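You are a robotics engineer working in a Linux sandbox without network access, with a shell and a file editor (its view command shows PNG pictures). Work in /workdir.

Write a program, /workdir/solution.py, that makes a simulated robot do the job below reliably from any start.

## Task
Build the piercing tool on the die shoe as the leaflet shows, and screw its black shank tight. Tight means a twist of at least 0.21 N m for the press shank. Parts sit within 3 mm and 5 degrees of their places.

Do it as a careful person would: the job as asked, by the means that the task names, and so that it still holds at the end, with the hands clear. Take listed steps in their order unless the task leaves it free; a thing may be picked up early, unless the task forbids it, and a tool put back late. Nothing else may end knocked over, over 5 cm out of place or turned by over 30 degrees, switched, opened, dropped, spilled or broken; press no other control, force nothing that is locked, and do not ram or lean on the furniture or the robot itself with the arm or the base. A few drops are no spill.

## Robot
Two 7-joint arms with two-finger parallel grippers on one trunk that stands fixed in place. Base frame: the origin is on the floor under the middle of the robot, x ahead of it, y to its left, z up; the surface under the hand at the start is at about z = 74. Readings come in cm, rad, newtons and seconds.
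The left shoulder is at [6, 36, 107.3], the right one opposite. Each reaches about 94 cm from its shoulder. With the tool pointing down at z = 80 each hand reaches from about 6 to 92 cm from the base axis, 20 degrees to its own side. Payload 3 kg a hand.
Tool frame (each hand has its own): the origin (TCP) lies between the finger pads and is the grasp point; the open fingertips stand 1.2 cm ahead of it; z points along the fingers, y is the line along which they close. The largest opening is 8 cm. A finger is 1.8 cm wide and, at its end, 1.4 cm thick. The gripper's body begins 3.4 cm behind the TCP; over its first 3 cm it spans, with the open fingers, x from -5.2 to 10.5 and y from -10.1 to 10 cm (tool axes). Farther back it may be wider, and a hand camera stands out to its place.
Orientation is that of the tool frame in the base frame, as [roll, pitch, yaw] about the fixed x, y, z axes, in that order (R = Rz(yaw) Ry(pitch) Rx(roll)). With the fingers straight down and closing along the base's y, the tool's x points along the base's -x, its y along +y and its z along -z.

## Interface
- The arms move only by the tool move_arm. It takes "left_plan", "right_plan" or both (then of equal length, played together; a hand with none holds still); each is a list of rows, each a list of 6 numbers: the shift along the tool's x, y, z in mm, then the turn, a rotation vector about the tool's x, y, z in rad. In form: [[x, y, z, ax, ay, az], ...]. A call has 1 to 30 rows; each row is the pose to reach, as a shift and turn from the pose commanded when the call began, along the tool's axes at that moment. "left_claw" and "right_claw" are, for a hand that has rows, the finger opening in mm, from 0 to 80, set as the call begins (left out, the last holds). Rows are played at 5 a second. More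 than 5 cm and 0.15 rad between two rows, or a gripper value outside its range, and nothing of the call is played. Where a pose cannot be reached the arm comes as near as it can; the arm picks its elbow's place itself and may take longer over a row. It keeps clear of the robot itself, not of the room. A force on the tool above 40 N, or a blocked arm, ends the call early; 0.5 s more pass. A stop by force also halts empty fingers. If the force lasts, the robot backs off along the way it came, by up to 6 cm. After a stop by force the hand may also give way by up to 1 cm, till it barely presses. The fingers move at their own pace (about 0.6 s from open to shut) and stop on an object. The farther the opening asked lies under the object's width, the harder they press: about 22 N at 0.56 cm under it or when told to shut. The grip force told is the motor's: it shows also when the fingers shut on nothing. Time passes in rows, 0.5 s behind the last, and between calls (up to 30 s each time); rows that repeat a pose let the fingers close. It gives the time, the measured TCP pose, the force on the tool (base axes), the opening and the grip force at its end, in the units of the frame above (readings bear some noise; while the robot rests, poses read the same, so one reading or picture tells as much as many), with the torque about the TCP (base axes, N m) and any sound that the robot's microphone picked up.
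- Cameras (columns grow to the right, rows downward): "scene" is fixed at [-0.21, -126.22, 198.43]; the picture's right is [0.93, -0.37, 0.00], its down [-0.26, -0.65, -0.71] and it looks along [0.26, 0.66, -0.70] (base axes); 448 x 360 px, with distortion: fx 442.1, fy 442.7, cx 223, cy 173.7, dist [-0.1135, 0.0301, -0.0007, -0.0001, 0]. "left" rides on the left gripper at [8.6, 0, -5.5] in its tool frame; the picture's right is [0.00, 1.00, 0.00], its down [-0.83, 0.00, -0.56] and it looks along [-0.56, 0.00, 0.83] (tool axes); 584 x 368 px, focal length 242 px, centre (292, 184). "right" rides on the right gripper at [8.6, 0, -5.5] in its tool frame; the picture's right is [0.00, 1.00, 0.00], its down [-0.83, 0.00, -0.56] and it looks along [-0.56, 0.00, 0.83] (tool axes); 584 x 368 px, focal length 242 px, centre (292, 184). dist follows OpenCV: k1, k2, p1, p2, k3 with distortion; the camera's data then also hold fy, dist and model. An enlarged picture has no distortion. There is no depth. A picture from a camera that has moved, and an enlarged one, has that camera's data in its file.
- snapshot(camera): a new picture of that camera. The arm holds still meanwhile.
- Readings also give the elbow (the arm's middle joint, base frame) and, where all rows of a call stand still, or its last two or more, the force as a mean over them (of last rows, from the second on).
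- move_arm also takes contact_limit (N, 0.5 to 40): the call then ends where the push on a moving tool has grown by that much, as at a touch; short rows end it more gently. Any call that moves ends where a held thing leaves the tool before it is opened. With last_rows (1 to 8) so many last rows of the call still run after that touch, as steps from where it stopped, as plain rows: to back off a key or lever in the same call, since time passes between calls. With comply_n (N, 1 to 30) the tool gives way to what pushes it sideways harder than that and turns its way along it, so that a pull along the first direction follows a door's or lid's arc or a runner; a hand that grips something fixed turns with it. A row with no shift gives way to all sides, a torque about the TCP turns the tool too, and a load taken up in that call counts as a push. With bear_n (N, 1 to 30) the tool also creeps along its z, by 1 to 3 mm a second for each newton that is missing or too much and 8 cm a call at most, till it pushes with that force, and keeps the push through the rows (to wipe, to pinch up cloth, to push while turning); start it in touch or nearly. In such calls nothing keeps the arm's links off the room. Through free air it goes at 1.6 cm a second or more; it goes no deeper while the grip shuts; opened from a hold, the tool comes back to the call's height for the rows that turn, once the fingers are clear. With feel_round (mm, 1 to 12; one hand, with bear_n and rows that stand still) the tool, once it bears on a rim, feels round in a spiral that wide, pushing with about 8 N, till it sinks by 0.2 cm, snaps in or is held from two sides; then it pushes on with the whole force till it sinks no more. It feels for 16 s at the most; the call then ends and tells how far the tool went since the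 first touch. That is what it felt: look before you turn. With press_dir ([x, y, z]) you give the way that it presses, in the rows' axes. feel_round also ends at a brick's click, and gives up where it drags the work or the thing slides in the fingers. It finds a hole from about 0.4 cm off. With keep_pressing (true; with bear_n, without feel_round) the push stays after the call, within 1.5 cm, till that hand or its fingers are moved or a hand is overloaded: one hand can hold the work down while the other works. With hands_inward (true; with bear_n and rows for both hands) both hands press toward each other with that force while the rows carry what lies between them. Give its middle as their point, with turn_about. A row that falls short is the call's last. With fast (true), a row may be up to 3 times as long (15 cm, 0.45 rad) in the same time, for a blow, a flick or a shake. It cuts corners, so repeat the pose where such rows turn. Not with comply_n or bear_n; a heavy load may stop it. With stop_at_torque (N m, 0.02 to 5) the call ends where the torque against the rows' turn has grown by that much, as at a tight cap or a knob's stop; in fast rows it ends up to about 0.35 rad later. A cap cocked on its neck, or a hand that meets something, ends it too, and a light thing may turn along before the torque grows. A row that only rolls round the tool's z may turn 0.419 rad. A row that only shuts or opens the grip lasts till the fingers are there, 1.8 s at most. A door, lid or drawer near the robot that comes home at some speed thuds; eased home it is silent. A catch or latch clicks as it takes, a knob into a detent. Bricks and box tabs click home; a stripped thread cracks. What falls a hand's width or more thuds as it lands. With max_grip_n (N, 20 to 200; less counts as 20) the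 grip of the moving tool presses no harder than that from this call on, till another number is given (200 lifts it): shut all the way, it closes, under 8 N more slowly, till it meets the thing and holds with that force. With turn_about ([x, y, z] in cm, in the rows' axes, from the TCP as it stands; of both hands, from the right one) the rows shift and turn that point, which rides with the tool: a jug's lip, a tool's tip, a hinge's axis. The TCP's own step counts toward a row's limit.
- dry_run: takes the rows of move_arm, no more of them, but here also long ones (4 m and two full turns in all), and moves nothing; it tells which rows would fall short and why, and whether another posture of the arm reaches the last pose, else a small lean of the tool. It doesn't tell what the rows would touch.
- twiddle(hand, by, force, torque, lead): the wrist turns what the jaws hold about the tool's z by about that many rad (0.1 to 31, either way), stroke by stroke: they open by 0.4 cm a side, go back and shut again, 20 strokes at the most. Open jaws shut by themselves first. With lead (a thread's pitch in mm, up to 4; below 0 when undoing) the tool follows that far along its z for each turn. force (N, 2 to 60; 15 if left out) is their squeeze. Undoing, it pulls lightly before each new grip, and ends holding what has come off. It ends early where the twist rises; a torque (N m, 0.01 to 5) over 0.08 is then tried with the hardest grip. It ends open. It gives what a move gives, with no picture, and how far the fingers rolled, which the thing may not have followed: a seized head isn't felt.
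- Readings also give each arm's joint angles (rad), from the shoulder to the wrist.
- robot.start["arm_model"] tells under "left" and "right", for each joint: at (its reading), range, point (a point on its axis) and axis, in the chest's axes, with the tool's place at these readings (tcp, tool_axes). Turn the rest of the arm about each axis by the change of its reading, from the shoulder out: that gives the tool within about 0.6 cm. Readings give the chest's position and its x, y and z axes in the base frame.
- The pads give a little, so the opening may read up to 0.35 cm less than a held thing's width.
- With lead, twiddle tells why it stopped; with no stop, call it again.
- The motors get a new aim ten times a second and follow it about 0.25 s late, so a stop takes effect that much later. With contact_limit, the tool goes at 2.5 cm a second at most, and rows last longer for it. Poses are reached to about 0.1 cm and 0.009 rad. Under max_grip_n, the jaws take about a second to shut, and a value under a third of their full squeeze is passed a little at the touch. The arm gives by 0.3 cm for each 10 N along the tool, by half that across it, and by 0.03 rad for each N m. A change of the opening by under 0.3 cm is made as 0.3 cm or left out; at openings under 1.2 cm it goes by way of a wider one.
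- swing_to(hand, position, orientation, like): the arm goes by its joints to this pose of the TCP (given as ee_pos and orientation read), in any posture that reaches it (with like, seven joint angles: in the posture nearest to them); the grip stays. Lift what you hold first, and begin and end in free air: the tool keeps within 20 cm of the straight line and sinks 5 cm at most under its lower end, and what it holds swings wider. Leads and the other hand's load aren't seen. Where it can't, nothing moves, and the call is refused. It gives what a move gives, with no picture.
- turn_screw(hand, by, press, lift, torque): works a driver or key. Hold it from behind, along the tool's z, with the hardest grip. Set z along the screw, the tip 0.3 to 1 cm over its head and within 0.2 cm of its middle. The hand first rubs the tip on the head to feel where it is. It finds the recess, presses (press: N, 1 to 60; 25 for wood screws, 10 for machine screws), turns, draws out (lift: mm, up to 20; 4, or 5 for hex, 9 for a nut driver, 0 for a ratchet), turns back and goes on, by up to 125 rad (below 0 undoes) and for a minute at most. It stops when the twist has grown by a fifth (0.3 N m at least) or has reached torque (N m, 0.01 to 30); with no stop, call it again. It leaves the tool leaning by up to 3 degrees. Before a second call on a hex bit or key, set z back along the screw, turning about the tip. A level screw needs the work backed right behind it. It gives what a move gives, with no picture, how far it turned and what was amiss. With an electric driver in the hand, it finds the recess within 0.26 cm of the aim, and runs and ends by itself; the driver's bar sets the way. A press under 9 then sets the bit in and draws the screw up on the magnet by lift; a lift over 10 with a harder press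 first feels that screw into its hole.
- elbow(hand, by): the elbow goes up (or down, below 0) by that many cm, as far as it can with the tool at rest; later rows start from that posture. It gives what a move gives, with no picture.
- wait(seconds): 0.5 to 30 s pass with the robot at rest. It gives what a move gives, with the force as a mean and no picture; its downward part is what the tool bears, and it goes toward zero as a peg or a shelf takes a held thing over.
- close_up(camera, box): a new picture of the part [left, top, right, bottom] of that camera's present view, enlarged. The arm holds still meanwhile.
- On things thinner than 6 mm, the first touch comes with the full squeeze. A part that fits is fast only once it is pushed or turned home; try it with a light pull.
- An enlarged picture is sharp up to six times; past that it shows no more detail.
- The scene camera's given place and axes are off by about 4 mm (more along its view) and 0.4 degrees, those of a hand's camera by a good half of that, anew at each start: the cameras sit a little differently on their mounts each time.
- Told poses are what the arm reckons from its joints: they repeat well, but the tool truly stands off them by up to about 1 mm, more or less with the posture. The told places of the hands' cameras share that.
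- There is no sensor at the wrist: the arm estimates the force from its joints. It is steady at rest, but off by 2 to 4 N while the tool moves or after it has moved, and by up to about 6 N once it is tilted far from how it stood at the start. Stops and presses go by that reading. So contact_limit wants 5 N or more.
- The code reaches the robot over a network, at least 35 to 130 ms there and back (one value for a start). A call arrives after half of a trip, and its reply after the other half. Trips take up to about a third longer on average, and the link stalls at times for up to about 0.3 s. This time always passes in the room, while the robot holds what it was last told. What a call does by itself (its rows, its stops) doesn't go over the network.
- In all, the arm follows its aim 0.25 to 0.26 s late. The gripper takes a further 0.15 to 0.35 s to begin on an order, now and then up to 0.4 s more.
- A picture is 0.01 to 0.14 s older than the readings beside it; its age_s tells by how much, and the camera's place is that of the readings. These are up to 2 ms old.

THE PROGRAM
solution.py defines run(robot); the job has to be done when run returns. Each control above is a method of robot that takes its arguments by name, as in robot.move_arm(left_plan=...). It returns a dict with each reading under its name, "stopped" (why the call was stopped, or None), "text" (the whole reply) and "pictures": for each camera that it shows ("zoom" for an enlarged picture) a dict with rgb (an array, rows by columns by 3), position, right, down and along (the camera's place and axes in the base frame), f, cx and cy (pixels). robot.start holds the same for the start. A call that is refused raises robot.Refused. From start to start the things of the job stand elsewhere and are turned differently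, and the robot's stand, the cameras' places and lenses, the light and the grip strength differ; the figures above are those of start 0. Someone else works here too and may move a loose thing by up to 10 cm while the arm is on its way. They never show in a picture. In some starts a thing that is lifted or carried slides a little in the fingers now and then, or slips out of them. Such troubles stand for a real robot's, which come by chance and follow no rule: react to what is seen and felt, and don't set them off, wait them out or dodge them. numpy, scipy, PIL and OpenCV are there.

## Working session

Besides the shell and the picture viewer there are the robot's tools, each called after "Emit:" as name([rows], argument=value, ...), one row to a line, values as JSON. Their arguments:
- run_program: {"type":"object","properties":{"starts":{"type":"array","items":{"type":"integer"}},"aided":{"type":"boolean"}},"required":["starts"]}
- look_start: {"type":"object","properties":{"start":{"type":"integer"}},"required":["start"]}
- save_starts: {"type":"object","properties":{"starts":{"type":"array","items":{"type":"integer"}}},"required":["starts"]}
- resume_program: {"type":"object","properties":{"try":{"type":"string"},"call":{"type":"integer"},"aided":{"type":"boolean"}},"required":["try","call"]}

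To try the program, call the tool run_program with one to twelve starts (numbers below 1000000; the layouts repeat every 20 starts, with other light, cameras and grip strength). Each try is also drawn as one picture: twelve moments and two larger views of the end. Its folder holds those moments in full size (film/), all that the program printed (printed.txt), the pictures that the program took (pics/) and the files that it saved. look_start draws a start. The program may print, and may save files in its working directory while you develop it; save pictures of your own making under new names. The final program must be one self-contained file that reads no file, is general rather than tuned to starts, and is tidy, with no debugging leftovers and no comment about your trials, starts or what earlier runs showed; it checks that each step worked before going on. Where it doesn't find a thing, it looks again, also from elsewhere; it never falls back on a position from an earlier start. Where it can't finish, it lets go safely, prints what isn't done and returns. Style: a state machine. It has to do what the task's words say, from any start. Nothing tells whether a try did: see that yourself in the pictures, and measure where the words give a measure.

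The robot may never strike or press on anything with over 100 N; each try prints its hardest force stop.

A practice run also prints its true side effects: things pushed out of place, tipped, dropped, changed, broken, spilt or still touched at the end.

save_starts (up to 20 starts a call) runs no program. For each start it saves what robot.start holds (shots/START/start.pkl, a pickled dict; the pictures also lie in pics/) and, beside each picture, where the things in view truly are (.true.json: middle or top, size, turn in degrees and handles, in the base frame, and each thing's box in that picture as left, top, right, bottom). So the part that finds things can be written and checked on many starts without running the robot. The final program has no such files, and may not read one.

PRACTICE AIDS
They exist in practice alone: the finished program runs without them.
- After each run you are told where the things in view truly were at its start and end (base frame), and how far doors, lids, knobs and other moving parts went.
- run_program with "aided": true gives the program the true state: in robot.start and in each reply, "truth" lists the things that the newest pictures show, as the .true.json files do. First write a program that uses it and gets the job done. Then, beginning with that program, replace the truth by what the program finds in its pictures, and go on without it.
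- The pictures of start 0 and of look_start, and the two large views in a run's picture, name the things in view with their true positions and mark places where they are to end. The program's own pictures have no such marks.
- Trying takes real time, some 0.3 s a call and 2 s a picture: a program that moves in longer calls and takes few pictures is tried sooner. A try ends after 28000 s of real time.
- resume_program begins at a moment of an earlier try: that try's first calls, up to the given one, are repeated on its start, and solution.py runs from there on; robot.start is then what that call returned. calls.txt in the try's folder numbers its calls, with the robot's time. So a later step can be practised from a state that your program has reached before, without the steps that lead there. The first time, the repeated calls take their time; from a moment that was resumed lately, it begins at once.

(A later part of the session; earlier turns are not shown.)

```bash
cd /workdir && cat src/a_geometry.py src/b_*.py
```

```text
"""Builds the piercing tool on the die shoe, in the leaflet's order, and screws its shank tight.

Parts are found and measured with the hand cameras, by fitting their edges to the pictures.
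Lengths are in cm and angles in rad. A pose is a 4 x 4 matrix in the base frame unless named
otherwise; a part's own frame has its origin in the middle of its underside, z up, x lengthwise.
"""
import re
from dataclasses import dataclass
from functools import cached_property, lru_cache
from itertools import product

import cv2
import numpy as np
from scipy.ndimage import maximum_filter
from scipy.optimize import least_squares
from scipy.spatial import KDTree
from scipy.spatial.transform import Rotation

# ------------------------------------------------------------------------------------ geometry

X, Y, Z = np.eye(3)
FINGERS_DOWN = np.diag([-1.0, 1.0, -1.0])
inverse = np.linalg.inv
norm = np.linalg.norm


def make_pose(position=(0, 0, 0), rotation=np.eye(3)):
    pose = np.eye(4)
    pose[:3, :3], pose[:3, 3] = rotation, position
    return pose


def turn(yaw=0.0, pitch=0.0, roll=0.0):
    return Rotation.from_euler("ZYX", [yaw, pitch, roll]).as_matrix()


def spin(yaw):
    return make_pose(rotation=turn(yaw))


def nudge(step):
    """The pose of a shift step[:3] and a rotation vector step[3:]."""
    return make_pose(step[:3], Rotation.from_rotvec(step[3:6]).as_matrix())


def as_step(pose):
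    return np.r_[pose[:3, 3], Rotation.from_matrix(pose[:3, :3]).as_rotvec()]


def shifted(pose, shift):
    return make_pose(pose[:3, 3] + shift, pose[:3, :3])


def raised_to(pose, height):
    return shifted(pose, (height - pose[2, 3]) * Z)


def apply(pose, points):
    return points @ pose[:3, :3].T + pose[:3, 3]


def wrap(angle):
    return (angle + np.pi) % (2 * np.pi) - np.pi


def heading(vector):
    return np.arctan2(vector[1], vector[0])


def tool_pose(position, yaw=0.0, pitch=0.0, roll=0.0):
    """Fingers down; a pitch above 0 leans the hand so that its camera rises."""
    return make_pose(position, turn(yaw, pitch, roll) @ FINGERS_DOWN)


def tool_angles(pose):
    return Rotation.from_matrix(pose[:3, :3] @ FINGERS_DOWN).as_euler("ZYX")


def lattice(*axes):
    return np.stack(np.meshgrid(*axes, indexing="ij"), -1).reshape(-1, len(axes))


def box_distance(points, low, high):
    gap = np.maximum(np.asarray(low) - points, points - np.asarray(high))
    return norm(np.maximum(gap, 0), axis=-1) + np.minimum(gap.max(-1), 0)


def box_skin(low, high, spacing):
    points = lattice(*[np.linspace(a, b, int(np.ceil((b - a) / spacing)) + 1) for a, b in zip(low, high)])
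    return points[box_distance(points, low, high) > -1e-6]


# -------------------------------------------------------------------------------------- shapes


class Shape:
    """A slab (length, width, height) and turned bodies, less turned holes.

    Bodies and holes are (x, profile): their place along the part and a rising list of (z, radius).
    """

    CORNER = 0.6

    def __init__(self, slab=None, bodies=(), holes=(), face_only=False):
        self.slab = slab
        self.bodies = [(x, np.array(profile)) for x, profile in bodies]
        self.holes = [(x, np.array(profile)) for x, profile in holes]
        self.barrels = [(x, r0, z0, z1) for x, profile in self.bodies
                        for (z0, r0), (z1, r1) in zip(profile, profile[1:]) if r0 == r1]
        edges = [self.circle(x, z, radius) for x, profile in self.bodies + self.holes for z, radius in profile]
        if slab:
            for along, across, half, other in ((X, Y, slab[0] / 2, slab[1] / 2), (Y, X, slab[1] / 2, slab[0] / 2)):
                for side in (-other * across, other * across):
                    for z in (0, slab[2])[face_only:]:
                        reach = (half - self.CORNER) * along
                        edges.append(self.line(side + z * Z - reach, side + z * Z + reach, int(4 * half) + 6))
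        self.creases = np.concatenate(edges, axis=1)
        self.height = self.creases[0, :, 2].max()
        self.extent = norm(self.creases[0] - self.height / 2 * Z, axis=1).max() + 0.5
        self.surface = np.concatenate([self.creases[0, ::2]] + [self.circle(x, z, radius)[0, ::4] for x, radius, z0, z1
                                                                in self.barrels for z in np.arange(z0, z1, 1.0)])
        corners = self.creases[0].min(0), self.creases[0].max(0)
        points = lattice(*[np.linspace(low, high, 13)[1::2] for low, high in zip(*corners)])
        self.filling = points if face_only else points[self.contains(points, 0.08)]

    @staticmethod
    def circle(x, z, radius):
        angle = np.linspace(0, 2 * np.pi, int(16 + 26 * radius), endpoint=False)
        out = np.outer(np.cos(angle), X) + np.outer(np.sin(angle), Y)
        return np.stack([x * X + z * Z + radius * out, np.cross(Z, out)])

    @staticmethod
    def line(start, end, count):
        return np.stack([np.linspace(start, end, count), np.tile((end - start) / norm(end - start), (count, 1))])

    def edges(self, eye):
        """Points and directions of the creases, and of the outlines as seen from the eye."""
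        edges = [self.creases]
        for x, radius, z0, z1 in self.barrels:
            sight = eye[:2] - (x, 0)
            for side in (-1, 1):
                angle = heading(sight) + side * np.arccos(radius / max(radius, norm(sight)))
                foot = np.array([x + radius * np.cos(angle), radius * np.sin(angle), 0])
                edges.append(self.line(foot + (z0 + 0.1) * Z, foot + (z1 - 0.1) * Z, int(6 + 4 * (z1 - z0))))
        return np.concatenate(edges, axis=1)

    def contains(self, points, skin=0.012):
        x, y, z = np.moveaxis(points, -1, 0)
        inside = np.zeros(x.shape, bool)
        if self.slab:
            length, width, height = self.slab
            inside |= (abs(x) < length / 2 - skin) & (abs(y) < width / 2 - skin) & (z > skin) & (z < height - skin)
        for turned, grow in ((self.bodies, -skin), (self.holes, skin)):
            for x0, profile in turned:
                within = np.hypot(x - x0, y) < np.interp(z, *profile.T) + grow
                within &= (z > profile[0, 0] - grow) & (z < profile[-1, 0] + grow)
                inside = inside | within if grow < 0 else inside & ~within
        return inside

    def distance(self, points):
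        """How far points are from the shape, its holes taken as filled."""
        gaps = []
        if self.slab:
            length, width, height = self.slab
            gaps.append(box_distance(points, (-length / 2, -width / 2, 0), (length / 2, width / 2, height)))
        for x, radius, z0, z1 in self.barrels:
            flat = np.stack([np.hypot(points[..., 0] - x, points[..., 1]), points[..., 2]], -1)
            gaps.append(box_distance(flat, (-radius, z0 - 0.15), (radius, z1 + 0.15)))
        return np.min(gaps, axis=0)


def rod(radius, height, chamfer):
    return [(0, radius - chamfer), (chamfer, radius), (height - chamfer, radius), (height, radius - chamfer)]


def bore(radius, height, chamfer=0.15):
    return [(0, radius + chamfer), (chamfer, radius), (height - chamfer, radius), (height, radius + chamfer)]


def ring(radius, height, chamfer, bore_radius, bore_chamfer):
    return Shape(bodies=[(0, rod(radius, height, chamfer))], holes=[(0, bore(bore_radius, height, bore_chamfer))])


def plate(width, height, inner, inner_radius, bodies=()):
    holes = [(x, bore(0.826, height)) for x in PILLAR_X] + [(x, bore(inner_radius, height)) for x in inner]
    return Shape((17.6, width, height), bodies, holes)


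@dataclass(frozen=True, eq=False)
class Kind:
    """A sort of thing. Heights are those of its underside, over the underside of the shoe."""

    name: str
    shape: Shape
    width: float = 0.0          # between the fingers
    grip: float = 0.0           # height of the TCP over the part's underside
    seats: tuple = ()           # places along the shoe
    seat: float = 0.0           # height when it is home
    entry: float = 0.0          # height at which it first meets its hole or pillar
    scoop: float = 0.0          # how far from its underside it is taken when it lies on its side
    slant: float = 0.0          # how far its top end dips when it lies on its side
    reversible: bool = True     # either end may be the top
    shade: tuple = (1.0, 1.0)   # how much a fit counts where the picture is bright, and where it is dark

    @property
    def round(self):
        return self.shape.slab is None

    @property
    def size(self):
        return max(1.0, norm(self.shape.creases[0, :, :2], axis=1).max(), self.shape.height / 2)

    @property
    def reversal(self):
        """Its pose in its own frame when it is turned end for end."""
        return make_pose(self.shape.height * Z, turn(0, np.pi))

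    @property
    def postures(self):
        """The (tilt, roll) in which it rests on a level top: upright, and on its side if it is round."""
        return [(0.0, 0.0), (np.pi / 2 + self.slant, 0.0)][:1 + self.round]

    @property
    def leanings(self):
        """Those in which it may come to rest against something."""
        if not self.round:
            return [(tilt, 0.0) for tilt in np.arange(0.09, 0.85, 0.1)] + [(0.0, roll) for roll in (0.25, 0.5, 0.75)]
        step = min(0.3, 1.6 / self.shape.height)
        return [(tilt, 0.0) for tilt in np.arange(step, 1.5 if self.reversible else 3.2, step)]

    def resting(self, place, yaw=0.0, posture=(0.0, 0.0)):
        """Its pose when it rests, with its middle over this point of a surface."""
        if self is LEAFLET:     # leaning back from its foot at that point
            return make_pose(place, turn(yaw - np.pi / 2, 0, np.pi / 3)) @ make_pose((0, 15.3, -8.0))
        rotation = turn(yaw, *posture)
        middle = rotation[:, 2] * self.shape.height / 2
        lowest = (self.shape.creases[0] @ rotation[2]).min()
        return make_pose(np.subtract(place, (middle[0], middle[1], lowest)), rotation)


BLACK, BRIGHT = (0.65, 1.4), (1.0, 0.35)
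PILLAR_X, PUNCH_X, BLOCK_X = (-7.0, 7.0), (-2.8, 2.8), (-7.2, -2.4, 2.4, 7.2)
SHOE = Kind("die shoe", Shape((21.0, 10.0, 2.8), holes=(
    [(x, [(0.6, 0.812), (2.65, 0.812), (2.8, 0.965)]) for x in PILLAR_X]
    + [(x, [(0.3, 0.59), (1.599, 0.59), (1.6, 1.218), (2.65, 1.218), (2.8, 1.37)]) for x in PUNCH_X])))
BLOCK = Kind("pillar block", Shape((19.0, 6.4, 3.4)))
LEAFLET = Kind("leaflet", Shape((42.0, 30.6, 8.0), face_only=True), reversible=False)
BUTTON = Kind("die button", ring(1.2, 2.4, 0.13, 0.52, 0.05), 2.4, 2.65, PUNCH_X, 1.6, 2.8, 1.7, shade=BLACK)
PILLAR = Kind("guide pillar", Shape(bodies=[(0, rod(0.8, 12.4, 0.2))]), 1.6, 11.2, PILLAR_X, 0.6, 2.8, 8.0)
COLLAR = Kind("bronze collar", ring(1.3, 1.6, 0.06, 0.82, 0.1), 2.6, 1.45, PILLAR_X, 2.8, 13.0, 1.2)
STRIPPER = Kind("yellow stripper plate", plate(4.0, 1.0, PUNCH_X, 0.568), 4.0, 1.35, (0,), 4.4, 13.0)
SPRING = Kind("red spring", ring(1.6, 3.0, 0.15, 0.845, 0.12), 3.2, 2.4, PILLAR_X, 5.4, 13.0, 2.1)
HOLDER = Kind("punch plate", plate(4.4, 1.4, PUNCH_X, 0.513, [(0, [(1.4, 0.5), (5.05, 0.5), (5.2, 0.35)])]),
              4.4, 1.95, (0,), 8.4, 13.0, reversible=False)
PUNCH = Kind("piercing punch",
             Shape(bodies=[(0, [(0, 0.45), (0.05, 0.5), (5.249, 0.5), (5.25, 0.9), (6.22, 0.9), (6.3, 0.82)])]),
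             1.8, 6.3, PUNCH_X, 4.55, 9.8, 5.9, slant=-0.077, reversible=False, shade=BRIGHT)
TOP = Kind("blue top plate", plate(4.4, 1.2, (0,), 0.547), 4.4, 1.4, (0,), 10.85, 13.6)
SHANK = Kind("press shank", Shape(bodies=[(0, [(0, 1.4), (1.7, 1.4), (1.701, 1.245), (3.85, 1.245), (4.0, 1.1)])],
                                  holes=[(0, [(0, 0.65), (0.15, 0.5), (2.5, 0.5)])]),
             2.5, 3.3, (0,), 12.05, 13.6, 3.2, slant=0.072, reversible=False, shade=BLACK)
LEAFLET_ORDER = (BUTTON, PILLAR, COLLAR, STRIPPER, SPRING, HOLDER, PUNCH, TOP, SHANK)
STEPS = [(kind, x) for kind in LEAFLET_ORDER for x in kind.seats]


@dataclass(eq=False)
class Thing:
    kind: Kind
    pose: np.ndarray
    built_in: bool = False

    @property
    def middle(self):
        return apply(self.pose, self.kind.shape.height / 2 * Z)

    @property
    def outline(self):
        return apply(self.pose, self.kind.shape.creases[0])

    @property
    def lying(self):
        return self.pose[2, 2] < 0.7

    @property
    def loose(self):
        return bool(self.kind.seats) and not self.built_in

    @property
    def filling(self):
        return apply(self.pose, self.kind.shape.filling)

    def settle(self, floor):
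        """Gives it the nearest posture of rest if it is all but in it, and keeps it above the floor."""
        kind, middle = self.kind, self.middle
        if kind.reversible and self.pose[2, 2] < 0:
            self.pose = self.pose @ kind.reversal
        for posture in kind.postures:
            pose = kind.resting((0, 0, 0), heading(self.pose[:3, 2 if self.lying else 0]), posture)
            if norm((pose - self.pose)[:3, 2]) * kind.size < 0.25:
                self.pose = shifted(pose, middle - Thing(kind, pose).middle)
        self.pose = shifted(self.pose, max(0, floor - self.outline[:, 2].min()) * Z)

    def contains(self, points):
        return self.kind.shape.contains(apply(inverse(self.pose), points))

    def hides(self, points, eye):
        way = (eye - points) / norm(eye - points, axis=1, keepdims=True)
        steps = np.concatenate([np.geomspace(0.04, 1.5, 14), np.arange(2.0, 14.0, 0.5)])
        return self.contains(points[:, None] + way[:, None] * steps[:, None]).any(1)

    def distance(self, points):
        return self.kind.shape.distance(apply(inverse(self.pose), points))


# The gripper as boxes in the tool frame: body, side block, camera, its bracket; then the wrist.
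GRIPPER_BOXES = (((-2.1, -10.1, -11.0), (2.1, 10.1, -3.4)), ((-5.2, -1.7, -8.3), (-2.1, 1.7, -4.5)),
                 ((8.6, -1.3, -8.4), (9.8, 1.3, -5.0)), ((7.4, -1.3, -8.0), (11.0, 1.3, -6.3)),
                 ((2.1, -0.6, -9.7), (7.4, 0.6, -7.4)))
WRIST_BOXES = (((-5.0, -5.0, -27.0), (5.0, 5.0, -11.3)), ((5.0, -7.0, -27.0), (15.0, 7.0, -14.5)))
GRIPPER_SKIN = np.concatenate([box_skin(*box, 0.9) for box in GRIPPER_BOXES]
                              + [box_skin(*box, 2.5) for box in WRIST_BOXES])
FOREARM_SKIN = box_skin((-24.0, -13.0, -5.5), (5.0, 13.0, 5.5), 3.0)      # from the wrist joint, x along the arm
FINGERTIP = 1.2


def finger_boxes(opening):
    half = opening / 2
    boxes = []
    for inner, outer, wide, back, front in ((0, 1.4, 0.9, -0.7, FINGERTIP), (0.8, 2.0, 1.05, -1.7, -0.7),
                                            (1.1, 2.65, 1.05, -3.4, -1.7)):
        boxes.append(((-wide, half + inner, back), (wide, half + outer, front)))
        boxes.append(((-wide, -half - outer, back), (wide, -half - inner, front)))
    return boxes


@lru_cache
def gripper_skin(opening):
    return np.concatenate([GRIPPER_SKIN] + [box_skin(low, high, 0.7) for low, high in finger_boxes(opening)])


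# -------------------------------------------------------------------------------------- vision

HINT, GONE, SEEN = 0.14, 0.25, 0.40     # scores of fits: worth a closer look; no longer there; where it was expected
CLEAR, SURE = 0.50, 0.66                # a new find, in close views and in wide ones
TABLE = 74.0                            # about the height of the table
RANGE = (14, -64), (100, 64)            # corners of the part of it that is searched


def gradient(rgb, blur):
    image = cv2.GaussianBlur(np.log(rgb.astype(np.float32) + 25), (0, 0), blur)
    return [cv2.Sobel(image, -1, dx, 1 - dx, scale=blur / 8) for dx in (1, 0)]


def edge_field(slopes, faint):
    """The direction across the edge at each pixel, at twice its angle; length 1 where it is not faint."""
    gx, gy = slopes
    xx, yy, xy = (gx * gx).mean(2), (gy * gy).mean(2), (gx * gy).mean(2)
    return np.dstack([xx - yy, 2 * xy]) / (xx + yy + faint ** 2)[..., None]


class View:
    """A picture with the pose of its camera, and the pose and opening of the hand that took it."""

    def __init__(self, picture, camera, tool, opening):
        self.rgb, self.focal = picture["rgb"], picture["f"]
        self.centre = np.array([picture["cx"], picture["cy"]]) - 0.5
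        self.camera, self.tool, self.opening = camera, tool, opening
        self.unexplained = np.ones(self.rgb.shape[:2], np.float32)
        self.fields = {}

    @property
    def eye(self):
        return self.camera[:3, 3]

    def project(self, points):
        local = (points - self.eye) @ self.camera[:3, :3]
        return self.centre + self.focal * local[..., :2] / np.maximum(local[..., 2:], 0.1)

    def covers(self, pixels, border=3):
        return ((pixels >= border) & (pixels <= np.array(self.rgb.shape[1::-1]) - 1 - border)).all(-1)

    def scale(self, point):
        """Pixels to the cm at that point."""
        return self.focal / max((point - self.eye) @ self.camera[:3, 2], 1.0)

    @cached_property
    def slopes(self):
        return gradient(self.rgb, 1.0)

    def edge_field(self, blur):
        if blur not in self.fields:
            slopes = gradient(self.rgb, blur)
            grain = np.percentile(np.hypot(*[part[::4, ::4] for part in slopes]).mean(2), 20)
            self.fields[blur] = edge_field(slopes, float(np.clip(3 * grain, 0.005, 0.02)))
        return self.fields[blur]

    @cached_property
    def from_above(self):
        """The picture laid on the table in mm cells, rows along x: its corners; its edge field, darkness, validity."""
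        height, width = self.rgb.shape[:2]
        pixels = lattice([0, width - 1], [0, height - 1]).astype(np.float32)
        rays = np.c_[(pixels - self.centre) / self.focal, np.ones(4)] @ self.camera[:3, :3].T
        points = self.eye[:2] + rays[:, :2] * (TABLE - self.eye[2]) / rays[:, 2:]
        low, high = np.clip([points.min(0), points.max(0)], *RANGE)
        warp = cv2.getPerspectiveTransform(pixels, 10 * (points - low)[:, ::-1].astype(np.float32))
        size = (10 * (high - low) + 2).astype(int)[::-1].tolist()
        fineness = self.focal / (self.eye[2] - TABLE) / 10      # pixels to a cell
        image = cv2.GaussianBlur(self.rgb, (0, 0), max(0.1, 0.5 * (fineness - 1)))
        image = cv2.warpPerspective(image, warp, size, borderMode=cv2.BORDER_REPLICATE)
        valid = cv2.warpPerspective(np.ones((height, width), np.float32), warp, size)
        new = cv2.warpPerspective(cv2.erode(self.unexplained, None, iterations=max(0, int(2 * fineness) - 2)), warp, size)
        darkness = np.clip(1.6 - 2.5 * image[..., 0] / np.float32(np.median(self.rgb[..., 0]) + 1), -1, 1)
        layers = np.dstack([edge_field(gradient(image, 1.4), 0.035) * new[..., None], darkness, np.ones_like(valid)])
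        return np.array([low, high]), layers * valid[..., None]

    def dark(self, points):
        """For those of the points that lie in the picture: whether it is dark there."""
        pixels = self.project(points)
        columns, rows = pixels[self.covers(pixels)].round().astype(int).T
        return self.rgb[rows, columns, 0] < 0.5 * np.median(self.rgb[::4, ::4, 0])

    def normals(self, points, directions):
        pixels = self.project(points)
        along = self.project(points + 0.01 * directions) - pixels
        along /= norm(along, axis=-1, keepdims=True) + 1e-9
        return pixels, np.stack([-along[..., 1], along[..., 0]], -1)

    def open_to_view(self, points, others=()):
        """Which of these points lie in the picture, behind neither the fingers nor other things."""
        in_tool = inverse(self.tool)
        eye = apply(in_tool, self.eye)
        way = apply(in_tool, points) - eye + 1e-9
        seen = self.covers(self.project(points))
        for low, high in finger_boxes(self.opening):
            ends = (np.array([low, high])[:, None] + np.array([-0.08, 0.08])[:, None, None] - eye) / way
            enter, leave = ends.min(0).max(1), ends.max(0).min(1)
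            seen &= (enter > leave) | (enter > 1)
        for other in others:
            if seen.any() and other.distance(points[seen]).min() < 12:
                seen[seen] = ~other.hides(points[seen], self.eye)
        return seen

    def visible_edges(self, thing, others=()):
        """The edges of a thing that this view shows, in the thing's own frame."""
        edges = thing.kind.shape.edges(apply(inverse(thing.pose), self.eye))
        return edges[:, self.open_to_view(apply(thing.pose, edges[0]), [thing, *others])]

    def explain(self, thing):
        """Takes the edges that show of a known thing as spoken for: they no longer count for any other."""
        edges = self.visible_edges(thing)
        if edges.size:
            shows = self.agreement(thing.pose, edges, np.zeros((1, 3)), 1.5)[0] > 0.2
            for pixel in self.project(apply(thing.pose, edges[0, shows])).round().astype(int).tolist():
                cv2.circle(self.unexplained, pixel, 3, 0, -1)

    def agreement(self, pose, edges, shifts, blur):
        """For each shift of the pose, how well the picture's edges run along each of these: -1 to 1."""
        points = apply(pose, edges[0])
        nx, ny = self.normals(points, edges[1] @ pose[:3, :3].T)[1].T
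        pixels = self.project(points + shifts[:, None]).astype(np.float32)
        field = cv2.remap(self.edge_field(blur), pixels, None, cv2.INTER_LINEAR)
        unexplained = cv2.remap(self.unexplained, pixels, None, cv2.INTER_NEAREST)
        return unexplained * (field[..., 0] * (nx * nx - ny * ny) + field[..., 1] * (2 * nx * ny))

    def blur_for(self, point, detail):
        return max(1.0, round(1.2 * detail * self.scale(point)) / 2)

    def match(self, pose, edges, reach):
        """The picture's edge next to each of these, within reach pixels: its place, normal and weight."""
        pixels, normals = self.normals(apply(pose, edges[0]), edges[1] @ pose[:3, :3].T)
        offsets = np.arange(-reach, reach + 0.1, 0.25)
        probes = (pixels[:, None] + offsets[:, None] * normals[:, None]).astype(np.float32)
        gx, gy = (cv2.remap(part, probes, None, cv2.INTER_CUBIC) for part in self.slopes)
        slope = norm(gx * normals[:, None, :1] + gy * normals[:, None, 1:], axis=2) / np.sqrt(3)
        inner = slope[:, 1:-1]
        merit = inner / (inner + 0.02) * np.exp(-(offsets[1:-1] / reach) ** 2)
        merit *= (inner > slope[:, :-2]) & (inner >= slope[:, 2:])
        best = merit.argmax(1)
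        strength = inner[np.arange(len(best)), best]
        weight = (merit.max(1) > 0) * strength / np.hypot(strength, 0.025)
        return pixels + offsets[best + 1, None] * normals, normals, weight


def edge_errors(view, pose, edges, found):
    """Distances in pixels between projected edges and their matches; large ones count less."""
    pixels, normals, weight = found
    error = ((view.project(apply(pose, edges[0])) - pixels) * normals).sum(1)
    return weight * error / (1 + (error / 0.8) ** 2) ** 0.3


class Sighting:
    """Fits the pose of one thing to some views of it."""

    MIN_EDGES = 25

    def __init__(self, thing, views, others=()):
        self.kind, self.pose = thing.kind, thing.pose
        self.views, self.others = views, others
        self.renew()

    def renew(self):
        shown = [(view, view.visible_edges(Thing(self.kind, self.pose), self.others)) for view in self.views]
        self.shown = [(view, edges) for view, edges in shown if edges.shape[1] >= self.MIN_EDGES]

    @property
    def well_shown(self):
        return sum(edges.shape[1] > 4 * self.MIN_EDGES for _, edges in self.shown) > 1

    def scores(self, pose, shifts, step):
        """The summed agreement of the edges for each shift; step is the finest detail that counts."""
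        return sum((view.agreement(pose, edges, shifts, view.blur_for(pose[:3, 3], step)).sum(1)
                    for view, edges in self.shown), np.zeros(len(shifts)))

    @property
    def score(self):
        """Mean agreement, at most 1, of the edges that fix the thing along an axis; its worst axis counts."""
        agreed, total = np.zeros((2, 3)), np.full(3, 1e-9)
        for view, edges in self.shown:
            points = apply(self.pose, edges[0])
            pixels, normals = view.normals(points, edges[1] @ self.pose[:3, :3].T)
            moved = view.project(points + 0.01 * self.pose[:3, :3].T[:, None]) - pixels
            weights = ((moved * normals).sum(-1) / 0.01) ** 2
            agreed += [weights @ view.agreement(self.pose, edges, np.zeros((1, 3)), view.blur_for(points[0], detail))[0]
                       for detail in (0.035, 0.09)]
            total += weights.sum(1)
        return (agreed / total).min(1).max()

    @property
    def belief(self):
        """The score, raised or lowered as the picture's shade suits the kind; for wide views."""
        dark = np.concatenate([[0.5]] + [view.dark(Thing(self.kind, self.pose).filling) for view, _ in self.shown])
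        return self.score * np.interp(dark.mean(), (0, 1), self.kind.shade)

    def search(self, directions, reach, axis=Z, swing=0.0):
        """Tries shifts up to reach along the directions and turns up to swing, ever more finely."""
        step, size = min(reach / 6, 0.12), self.kind.size
        while True:
            count = int(np.ceil(reach / step))
            shifts = lattice(*[np.arange(-count, count + 1) * step] * len(directions)) @ np.array(directions)
            turns = int(np.ceil(swing * size / step / 1.5))
            middle = Thing(self.kind, self.pose).middle
            poses = [make_pose(middle) @ nudge(np.r_[0, 0, 0, angle * axis]) @ make_pose(-middle) @ self.pose
                     for angle in np.linspace(-swing, swing, 2 * turns + 1)]
            self.keep_best(poses, shifts, step)
            if step < 0.035:
                return self
            reach, swing, step = 1.5 * step, min(swing, 2 * step / size), step / 2.5

    def tumble(self):
        """Tries random shifts and turns of all sorts, ever smaller ones."""
        random = np.random.default_rng(0)
        for step in np.geomspace(0.25, 0.025, 15):
            middle, turns = Thing(self.kind, self.pose).middle, random.normal(size=(10, 3)) * step / self.kind.size
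            turns, shifts = np.r_[[np.zeros(3)], turns * (1, 1, not self.kind.round)], random.normal(size=(50, 3)) * step
            shifts[0] = 0
            poses = [make_pose(middle) @ nudge(np.r_[0, 0, 0, self.pose[:3, :3] @ angles]) @ make_pose(-middle)
                     @ self.pose for angles in turns]
            self.keep_best(poses, shifts, step)
        return self

    def keep_best(self, poses, shifts, step):
        scores = np.array([self.scores(pose, shifts, step) for pose in poses])
        which, where = np.unravel_index(scores.argmax(), scores.shape)
        self.pose = shifted(poses[which], shifts[where])
        self.renew()

    def refine(self, spread, frame=None):
        """Least squares; spread holds how far each shift and turn along the frame's axes may go."""
        frame = make_pose(self.pose[:3, 3]) if frame is None else frame
        start, spread = inverse(frame) @ self.pose, np.array(spread)
        step = np.zeros(6)
        for reach in (4, 2.5, 2) if self.shown else ():
            found = [view.match(self.pose, edges, reach) for view, edges in self.shown]

            def errors(trial):
                pose = frame @ nudge(trial * spread) @ start
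                return np.concatenate([edge_errors(view, pose, edges, matches)
                                       for (view, edges), matches in zip(self.shown, found)] + [2 * trial])

            step = least_squares(errors, step, max_nfev=10).x
            self.pose = frame @ nudge(step * spread) @ start
        return self
```

```bash
cd /workdir && cat src/c_*.py src/d_*.py
```

```text
# ------------------------------------------------------------------------------- finding things


@lru_cache(None)
def marks(kind, posture):
    """Some edges that show from above, on a thing that rests at the origin: lengthwise ones and crosswise ones."""
    thing = Thing(kind, kind.resting((0, 0, 0), 0, posture))
    found = []
    for eye in 40 * Z + 15 * np.array([X, -X, Y, -Y]):
        points, directions = kind.shape.edges(apply(inverse(thing.pose), eye))
        points, directions = apply(thing.pose, points), directions @ thing.pose[:3, :3].T
        shows = ~thing.hides(points, eye) & (abs(directions[:, 2]) < 0.9) & (points[:, 2] < 13)
        found.append(np.c_[points, heading(directions.T)][shows])
    found = np.random.default_rng(0).permutation(np.concatenate(found))
    lengthwise = np.cos(2 * found[:, 3]) > 0
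    return [found[group][:32 if kind.round else 50] for group in (lengthwise, ~lengthwise)]


class Relief:
    """The edges of several views, laid on level planes. A thing's edges coincide only at their true height."""

    CELL, LEVEL, DIRECTIONS = 0.2, 0.3, 8
    DARKNESS = DIRECTIONS       # the one response that is not an edge's

    def __init__(self, views, floor, bounds=None):
        self.views, self.floor = views, floor
        corners = np.concatenate([view.from_above[0] for view in views]) if bounds is None else bounds[:, :2]
        self.low = corners.min(0) - 4
        self.size = ((corners.max(0) + 4 - self.low) / self.CELL).astype(int)
        self.levels = {}

    def responses(self, level):
        """For each direction and cell, in hundredths, how clearly an edge runs that way through it."""
        if level not in self.levels:
            total = np.zeros((*self.size, 4), np.float32)
            for view in self.views:
                eye, (corners, layers) = view.eye, view.from_above
                stretch = (eye[2] - TABLE) / (eye[2] - self.floor - level * self.LEVEL)
                row, column = 10 * (eye[:2] + (self.low - eye[:2]) * stretch - corners[0])
                step = 10 * self.CELL * stretch
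                total += cv2.warpAffine(layers, np.array([[step, 0, column], [0, step, row]]), total.shape[1::-1],
                                        flags=cv2.INTER_LINEAR | cv2.WARP_INVERSE_MAP)
            field = total[..., :3] / np.maximum(total[..., 3:], 2)
            angles = 2 * np.pi * np.arange(self.DIRECTIONS) / self.DIRECTIONS
            mixes = np.r_[np.outer(np.cos(angles), X) - np.outer(np.sin(angles), Y), [Z]]
            self.levels[level] = np.tensordot(np.float32(100 * mixes), field, (1, 2)).astype(np.int8)
        return self.levels[level]

    def nearest_direction(self, angles):
        return np.round(angles * self.DIRECTIONS / np.pi).astype(int) % self.DIRECTIONS

    def votes(self, points, directions):
        """For each cell, the mean response to these points of a thing that stands there."""
        total = np.zeros(self.size, np.int16)
        cells = np.round(points / (self.CELL, self.CELL, self.LEVEL)).astype(int)
        for (*offset, level), direction in zip(cells.tolist(), directions.tolist()):
            here, there = (tuple(slice(max(0, way * by), max(0, size + min(0, way * by)))
                                 for by, size in zip(offset, self.size)) for way in (-1, 1))
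            total[here] += self.responses(level)[direction][there]
        return total / np.float32(100 * len(points))

    def vote_maps(self, kind, posture, lift=0.0):
        """For each yaw of a thing in this posture, that high over the floor: the votes of all cells."""
        upright = not any(posture)
        span = 0.7 if kind is LEAFLET else 0.0 if kind.round and upright else 2 * np.pi
        if kind is not LEAFLET and (upright or kind.reversible and posture in kind.postures):
            span /= 2
        groups = marks(kind, posture)
        inside = Thing(kind, kind.resting(lift * Z, 0, posture)).filling[::3]
        steps = max(1, int(span * norm(groups[0][:, :2], axis=1).max() / 0.4))
        for yaw in (np.arange(steps) / steps - 0.5) * span:
            across = turn(yaw).T
            one, other = (self.votes(group[:, :3] @ across + lift * Z, self.nearest_direction(group[:, 3] + yaw))
                          for group in groups)
            votes = (2 * np.minimum(one, other) + one + other) / 4
            if kind.shade == BLACK:
                votes = 0.78 * votes + 0.22 * self.votes(inside @ across, np.full(len(inside), self.DARKNESS))
            yield yaw, votes

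    def thing_at(self, cell, kind, yaw, posture, lift=0.0):
        return Thing(kind, kind.resting(np.r_[self.low + self.CELL * np.array(cell), self.floor + lift], yaw, posture))

    def likeliest_places(self, kind, posture, count):
        """Things of this kind that may rest on the floor, each with its vote."""
        best, best_yaw = np.zeros((2, *self.size), np.float32)
        for yaw, votes in self.vote_maps(kind, posture):
            best_yaw[votes > best] = yaw
            best = np.maximum(best, votes)
        rows, columns = np.nonzero((best == maximum_filter(best, 9)) & (best > 0.1))
        peaks = sorted(zip(rows, columns), key=lambda peak: -best[peak])[:count]
        return [(best[peak], self.thing_at(peak, kind, best_yaw[peak], posture)) for peak in peaks]

    def likeliest_poses(self, kind, postures, lifts):
        """One thing of this kind in all these postures and at all these heights, the likeliest first."""
        found = [(votes.max(), np.unravel_index(votes.argmax(), votes.shape), kind, yaw, posture, lift)
                 for posture, lift in product(postures, lifts) for yaw, votes in self.vote_maps(kind, posture, lift)]
        return (self.thing_at(*entry[1:]) for entry in sorted(found, key=lambda entry: -entry[0])[:600])


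# --------------------------------------------------------------------------------------- hands


def told_camera(picture):
    axes = np.column_stack([picture["right"], picture["down"], picture["along"]])
    return make_pose(picture["position"], Rotation.from_matrix(axes).as_matrix())


class Hand:
    """One arm with its gripper and camera."""

    ROW_SHIFT, ROW_TURN, MOST_ROWS = 4.2, 0.13, 30
    WRIST = np.array([0, 0, -21.0])     # in the tool frame
    SWIVELS = (-0.9, 0.0, 0.9)          # the arm places its elbow itself
    UPPER_ARM, FOREARM, WRIST_LINK, FOREARM_KINK = 32.7, 39.3, 8.8, 0.21

    def __init__(self, robot, side):
        self.robot, self.side = robot, side
        self.sign = 1 if side == "left" else -1
        self.reading = robot.start
        self.aim = self.pose                                             # the pose last commanded
        model = robot.start["arm_model"][side]
        self.shoulder = np.add(robot.start["chest position"], model["point"][0])
        self.wrist_middle = self.sign * np.mean(model["range"][6])       # as a yaw, from the arm's bearing
        self.rest = tool_pose(self.shoulder + (32, self.sign * 26, 2))
        self.rest_joints = None
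        self.whole_view = robot.start["pictures"][side]
        self.mount = inverse(self.pose) @ told_camera(self.whole_view)   # told camera in the tool frame
        self.offset = np.zeros(3)                                        # told camera's error, base frame
        self.lens = np.eye(4)                                            # true camera in the told one's frame
        self.shoe = None                                                 # the shoe's pose as this arm sees it

    def read(self, name):
        return self.reading[f"{self.side}_{name}"]

    @property
    def pose(self):
        return make_pose(self.read("ee_pos"), Rotation.from_euler("xyz", self.read("orientation")).as_matrix())

    @property
    def opening(self):
        return self.read("opening")

    def bearing(self, pose):
        """The direction in which the arm reaches out to this pose."""
        return heading(apply(pose, self.WRIST) - self.shoulder)

    def wrist_angles(self, pose):
        """With the elbow upright, about how far the tool leans outward and how far the forearm points up."""
        offset = apply(pose, self.WRIST) - self.shoulder
        span = norm(offset[:2])
        tilt = np.arctan2(pose[:2, 2] @ offset[:2] / span, -pose[2, 2])
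        out, up = span - self.WRIST_LINK * np.cos(tilt), offset[2] - self.WRIST_LINK * np.sin(tilt)
        far = np.hypot(out, up)
        corner = np.arccos(np.clip((self.FOREARM ** 2 + far ** 2 - self.UPPER_ARM ** 2) / (2 * self.FOREARM * far), -1, 1))
        return tilt, np.arctan2(up, out) - corner - self.FOREARM_KINK

    def forearm_skin(self, pose, swivels=(0.0,)):
        """Points round the forearm's lower end, in the base frame, with the elbow swung aside by these angles."""
        wrist, axis, skins = apply(pose, self.WRIST), pose[:3, 2], []
        upright = turn(self.bearing(pose), -self.wrist_angles(pose)[1]) @ X
        for swivel in swivels:
            along = Rotation.from_rotvec(swivel * (wrist - self.shoulder) / norm(wrist - self.shoulder)).apply(upright)
            across = np.cross(along, axis) / norm(np.cross(along, axis))
            joint = wrist - self.WRIST_LINK * np.cross(axis, across)
            skins.append(joint + FOREARM_SKIN @ np.array([along, across, np.cross(along, across)]))
        return np.concatenate(skins)

    def strain(self, pose):
        """How awkward a pose is for this arm: 0 for an easy one, about 1 near its limits."""
        span = norm((apply(pose, self.WRIST) - self.shoulder)[:2])
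        yaw, pitch, _ = tool_angles(pose)
        askew = wrap(yaw - self.bearing(pose))
        twist = abs(wrap(askew - self.wrist_middle))
        tilt, slope = self.wrist_angles(pose)
        bent_outward = tilt - slope - np.pi / 2
        excess = ((38 - span) / 10, (span - 64) / 14, (twist - 1.6) / 0.7, (bent_outward - 0.2) / 0.25)
        return sum(max(0, part) ** 2 for part in excess) + 0.1 * twist + 0.35 * (askew * pitch) ** 2

    def coordinates(self, pose, wrist):
        """Position and angles, with the yaw counted so that the last joint comes nearest to this angle."""
        yaw, pitch, roll = tool_angles(pose)
        near = self.bearing(pose) + wrist
        return np.r_[pose[:3, 3], near + wrap(yaw - near), pitch, roll]

    def between(self, poses, shift=ROW_SHIFT):
        """Evenly spaced poses from the commanded pose through all of these."""
        path, start = [], self.coordinates(self.aim, self.sign * self.read("joint angles")[6])
        for pose in poses:
            end = self.coordinates(pose, self.wrist_middle)
            if abs(wrap(end[3] - start[3])) < 0.1 and norm((end - start)[:2]) < 5:
                end[3] = start[3] + wrap(end[3] - start[3])
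            count = int(np.ceil(max(norm((end - start)[:3]) / shift, norm((end - start)[3:]) / self.ROW_TURN, 1e-6)))
            path += [tool_pose(point[:3], *point[3:]) for point in np.linspace(start, end, count + 1)[1:]]
            start = end
        return path

    def plan(self, path):
        steps = [as_step(inverse(self.aim) @ pose) for pose in path]
        return {f"{self.side}_plan": [np.r_[10 * step[:3], step[3:]].tolist() for step in steps]}

    def note(self, reading):
        """Takes in the reply to a call after which the commanded pose is where the tool is."""
        self.reading = reading
        self.aim = self.pose

    def command(self, path, **options):
        """One call of move_arm; False if it ended early."""
        self.note(self.robot.move_arm(**self.plan(path), **options))
        if self.reading["stopped"] or "out of reach" in self.reading["text"]:
            return False
        lag = as_step(inverse(path[-1]) @ self.pose)
        if norm(lag[:3]) < 0.25 + 0.05 * norm(self.read("ft_force")) and "bear_n" not in options:
            self.aim = path[-1] @ nudge(0.3 * lag * (norm(lag[:3]) < 0.25))
        return True

    def move(self, *poses, shift=ROW_SHIFT, settle=0, **options):
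        """Goes through the poses; False if the robot stopped on the way."""
        path = self.between(poses, shift)
        path += [path[-1]] * settle
        return all(self.command(path[first:first + self.MOST_ROWS], **options)
                   for first in range(0, len(path), self.MOST_ROWS))

    def reaches(self, poses):
        path = self.between(poses)
        path = path[::-(len(path) // 24 + 1)][::-1]
        return "every row is in reach" in self.robot.dry_run(**self.plan(path))["text"]

    def set_fingers(self, opening, **options):
        self.command([self.aim], **{f"{self.side}_claw": float(np.clip(10 * opening, 0, 80))}, **options)

    def park(self, height):
        """Goes up to that height and aside, and into its usual posture."""
        arrived = self.move(raised_to(self.aim, max(self.aim[2, 3], height)), self.rest)
        joints = self.read("joint angles")
        self.rest_joints = self.rest_joints or joints
        if not arrived or abs(np.subtract(joints, self.rest_joints)).max() > 0.4:
            angles = Rotation.from_matrix(self.rest[:3, :3]).as_euler("xyz")
            self.note(self.robot.swing_to(hand=self.side, position=self.rest[:3, 3].tolist(),
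                                          orientation=angles.tolist(), like=self.rest_joints))

    def view_of(self, picture):
        told = shifted(told_camera(picture), -self.offset)
        return View(picture, told @ self.lens, told @ inverse(self.mount), self.opening)

    def picture(self, box):
        return self.robot.close_up(camera=self.side, box=[float(side) for side in box])["pictures"]["zoom"]

    def box_round(self, points, margin):
        """The part of the camera's present view that shows these points with a margin round them."""
        view = View(self.whole_view, self.pose @ self.mount @ self.lens, self.pose, self.opening)
        pixels = view.project((np.reshape(points, (-1, 1, 3)) + margin * np.r_[np.eye(3), -np.eye(3)]).reshape(-1, 3))
        whole = np.array(view.rgb.shape[1::-1], float)
        low, high = np.clip(pixels.min(0), 0, whole), np.clip(pixels.max(0), 0, whole)
        size = whole * np.clip(((high - low) / whole).max(), 1 / 6, 1)
        corner = np.clip((low + high - size) / 2, 0, whole - size)
        return np.r_[corner, corner + size]

    def look(self, points, margin):
        return self.view_of(self.picture(self.box_round(points, margin)))

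    def calibrate(self, shots, shoe):
        """Finds the camera's true place on the hand, and the shoe's, from (picture, tool pose) pairs."""
        told = [told_camera(picture) for picture, _ in shots]
        tools = [tool for _, tool in shots]
        tilt = Rotation.from_matrix([(inverse(t) @ c)[:3, :3] for t, c in zip(tools, told)]).mean().as_matrix()
        system = np.concatenate([np.c_[camera[:3, :3] @ tilt.T, np.eye(3)] for camera in told])
        gaps = np.concatenate([(camera - tool)[:3, 3] for camera, tool in zip(told, tools)])
        place, self.offset = np.linalg.lstsq(system, gaps, rcond=None)[0].reshape(2, 3)
        self.mount, self.lens = make_pose(place, tilt), np.eye(4)

        seen = []
        for picture, _ in shots:
            view = self.view_of(picture)
            sighting = Sighting(Thing(SHOE, shoe), [view]).search([X, Y], 1.0, Z, 0.02)
            sighting.search([X, Y, Z], 0.5).refine([0.2, 0.2, 0.3, 0.01, 0.01, 0.01])
            if sighting.score > 0.3:
                edges = sighting.shown[0][1]
                seen.append((view, edges, view.match(sighting.pose, edges, 2)))
        if len(seen) < 0.7 * len(shots):
            return False
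        spread = np.array([0.2] * 3 + [0.004] * 3 + [1.0] * 3 + [0.001, 0.001, 0.03])

        def errors(trial):
            step = trial * spread
            return np.concatenate([
                edge_errors(view, view.camera @ inverse(nudge(step[:6])) @ inverse(view.camera)
                            @ shoe @ nudge(step[6:]), edges, found) for view, edges, found in seen] + [6 * trial])

        step = least_squares(errors, np.zeros(12)).x * spread
        self.lens, self.shoe = nudge(step[:6]), shoe @ nudge(step[6:])
        return True
```

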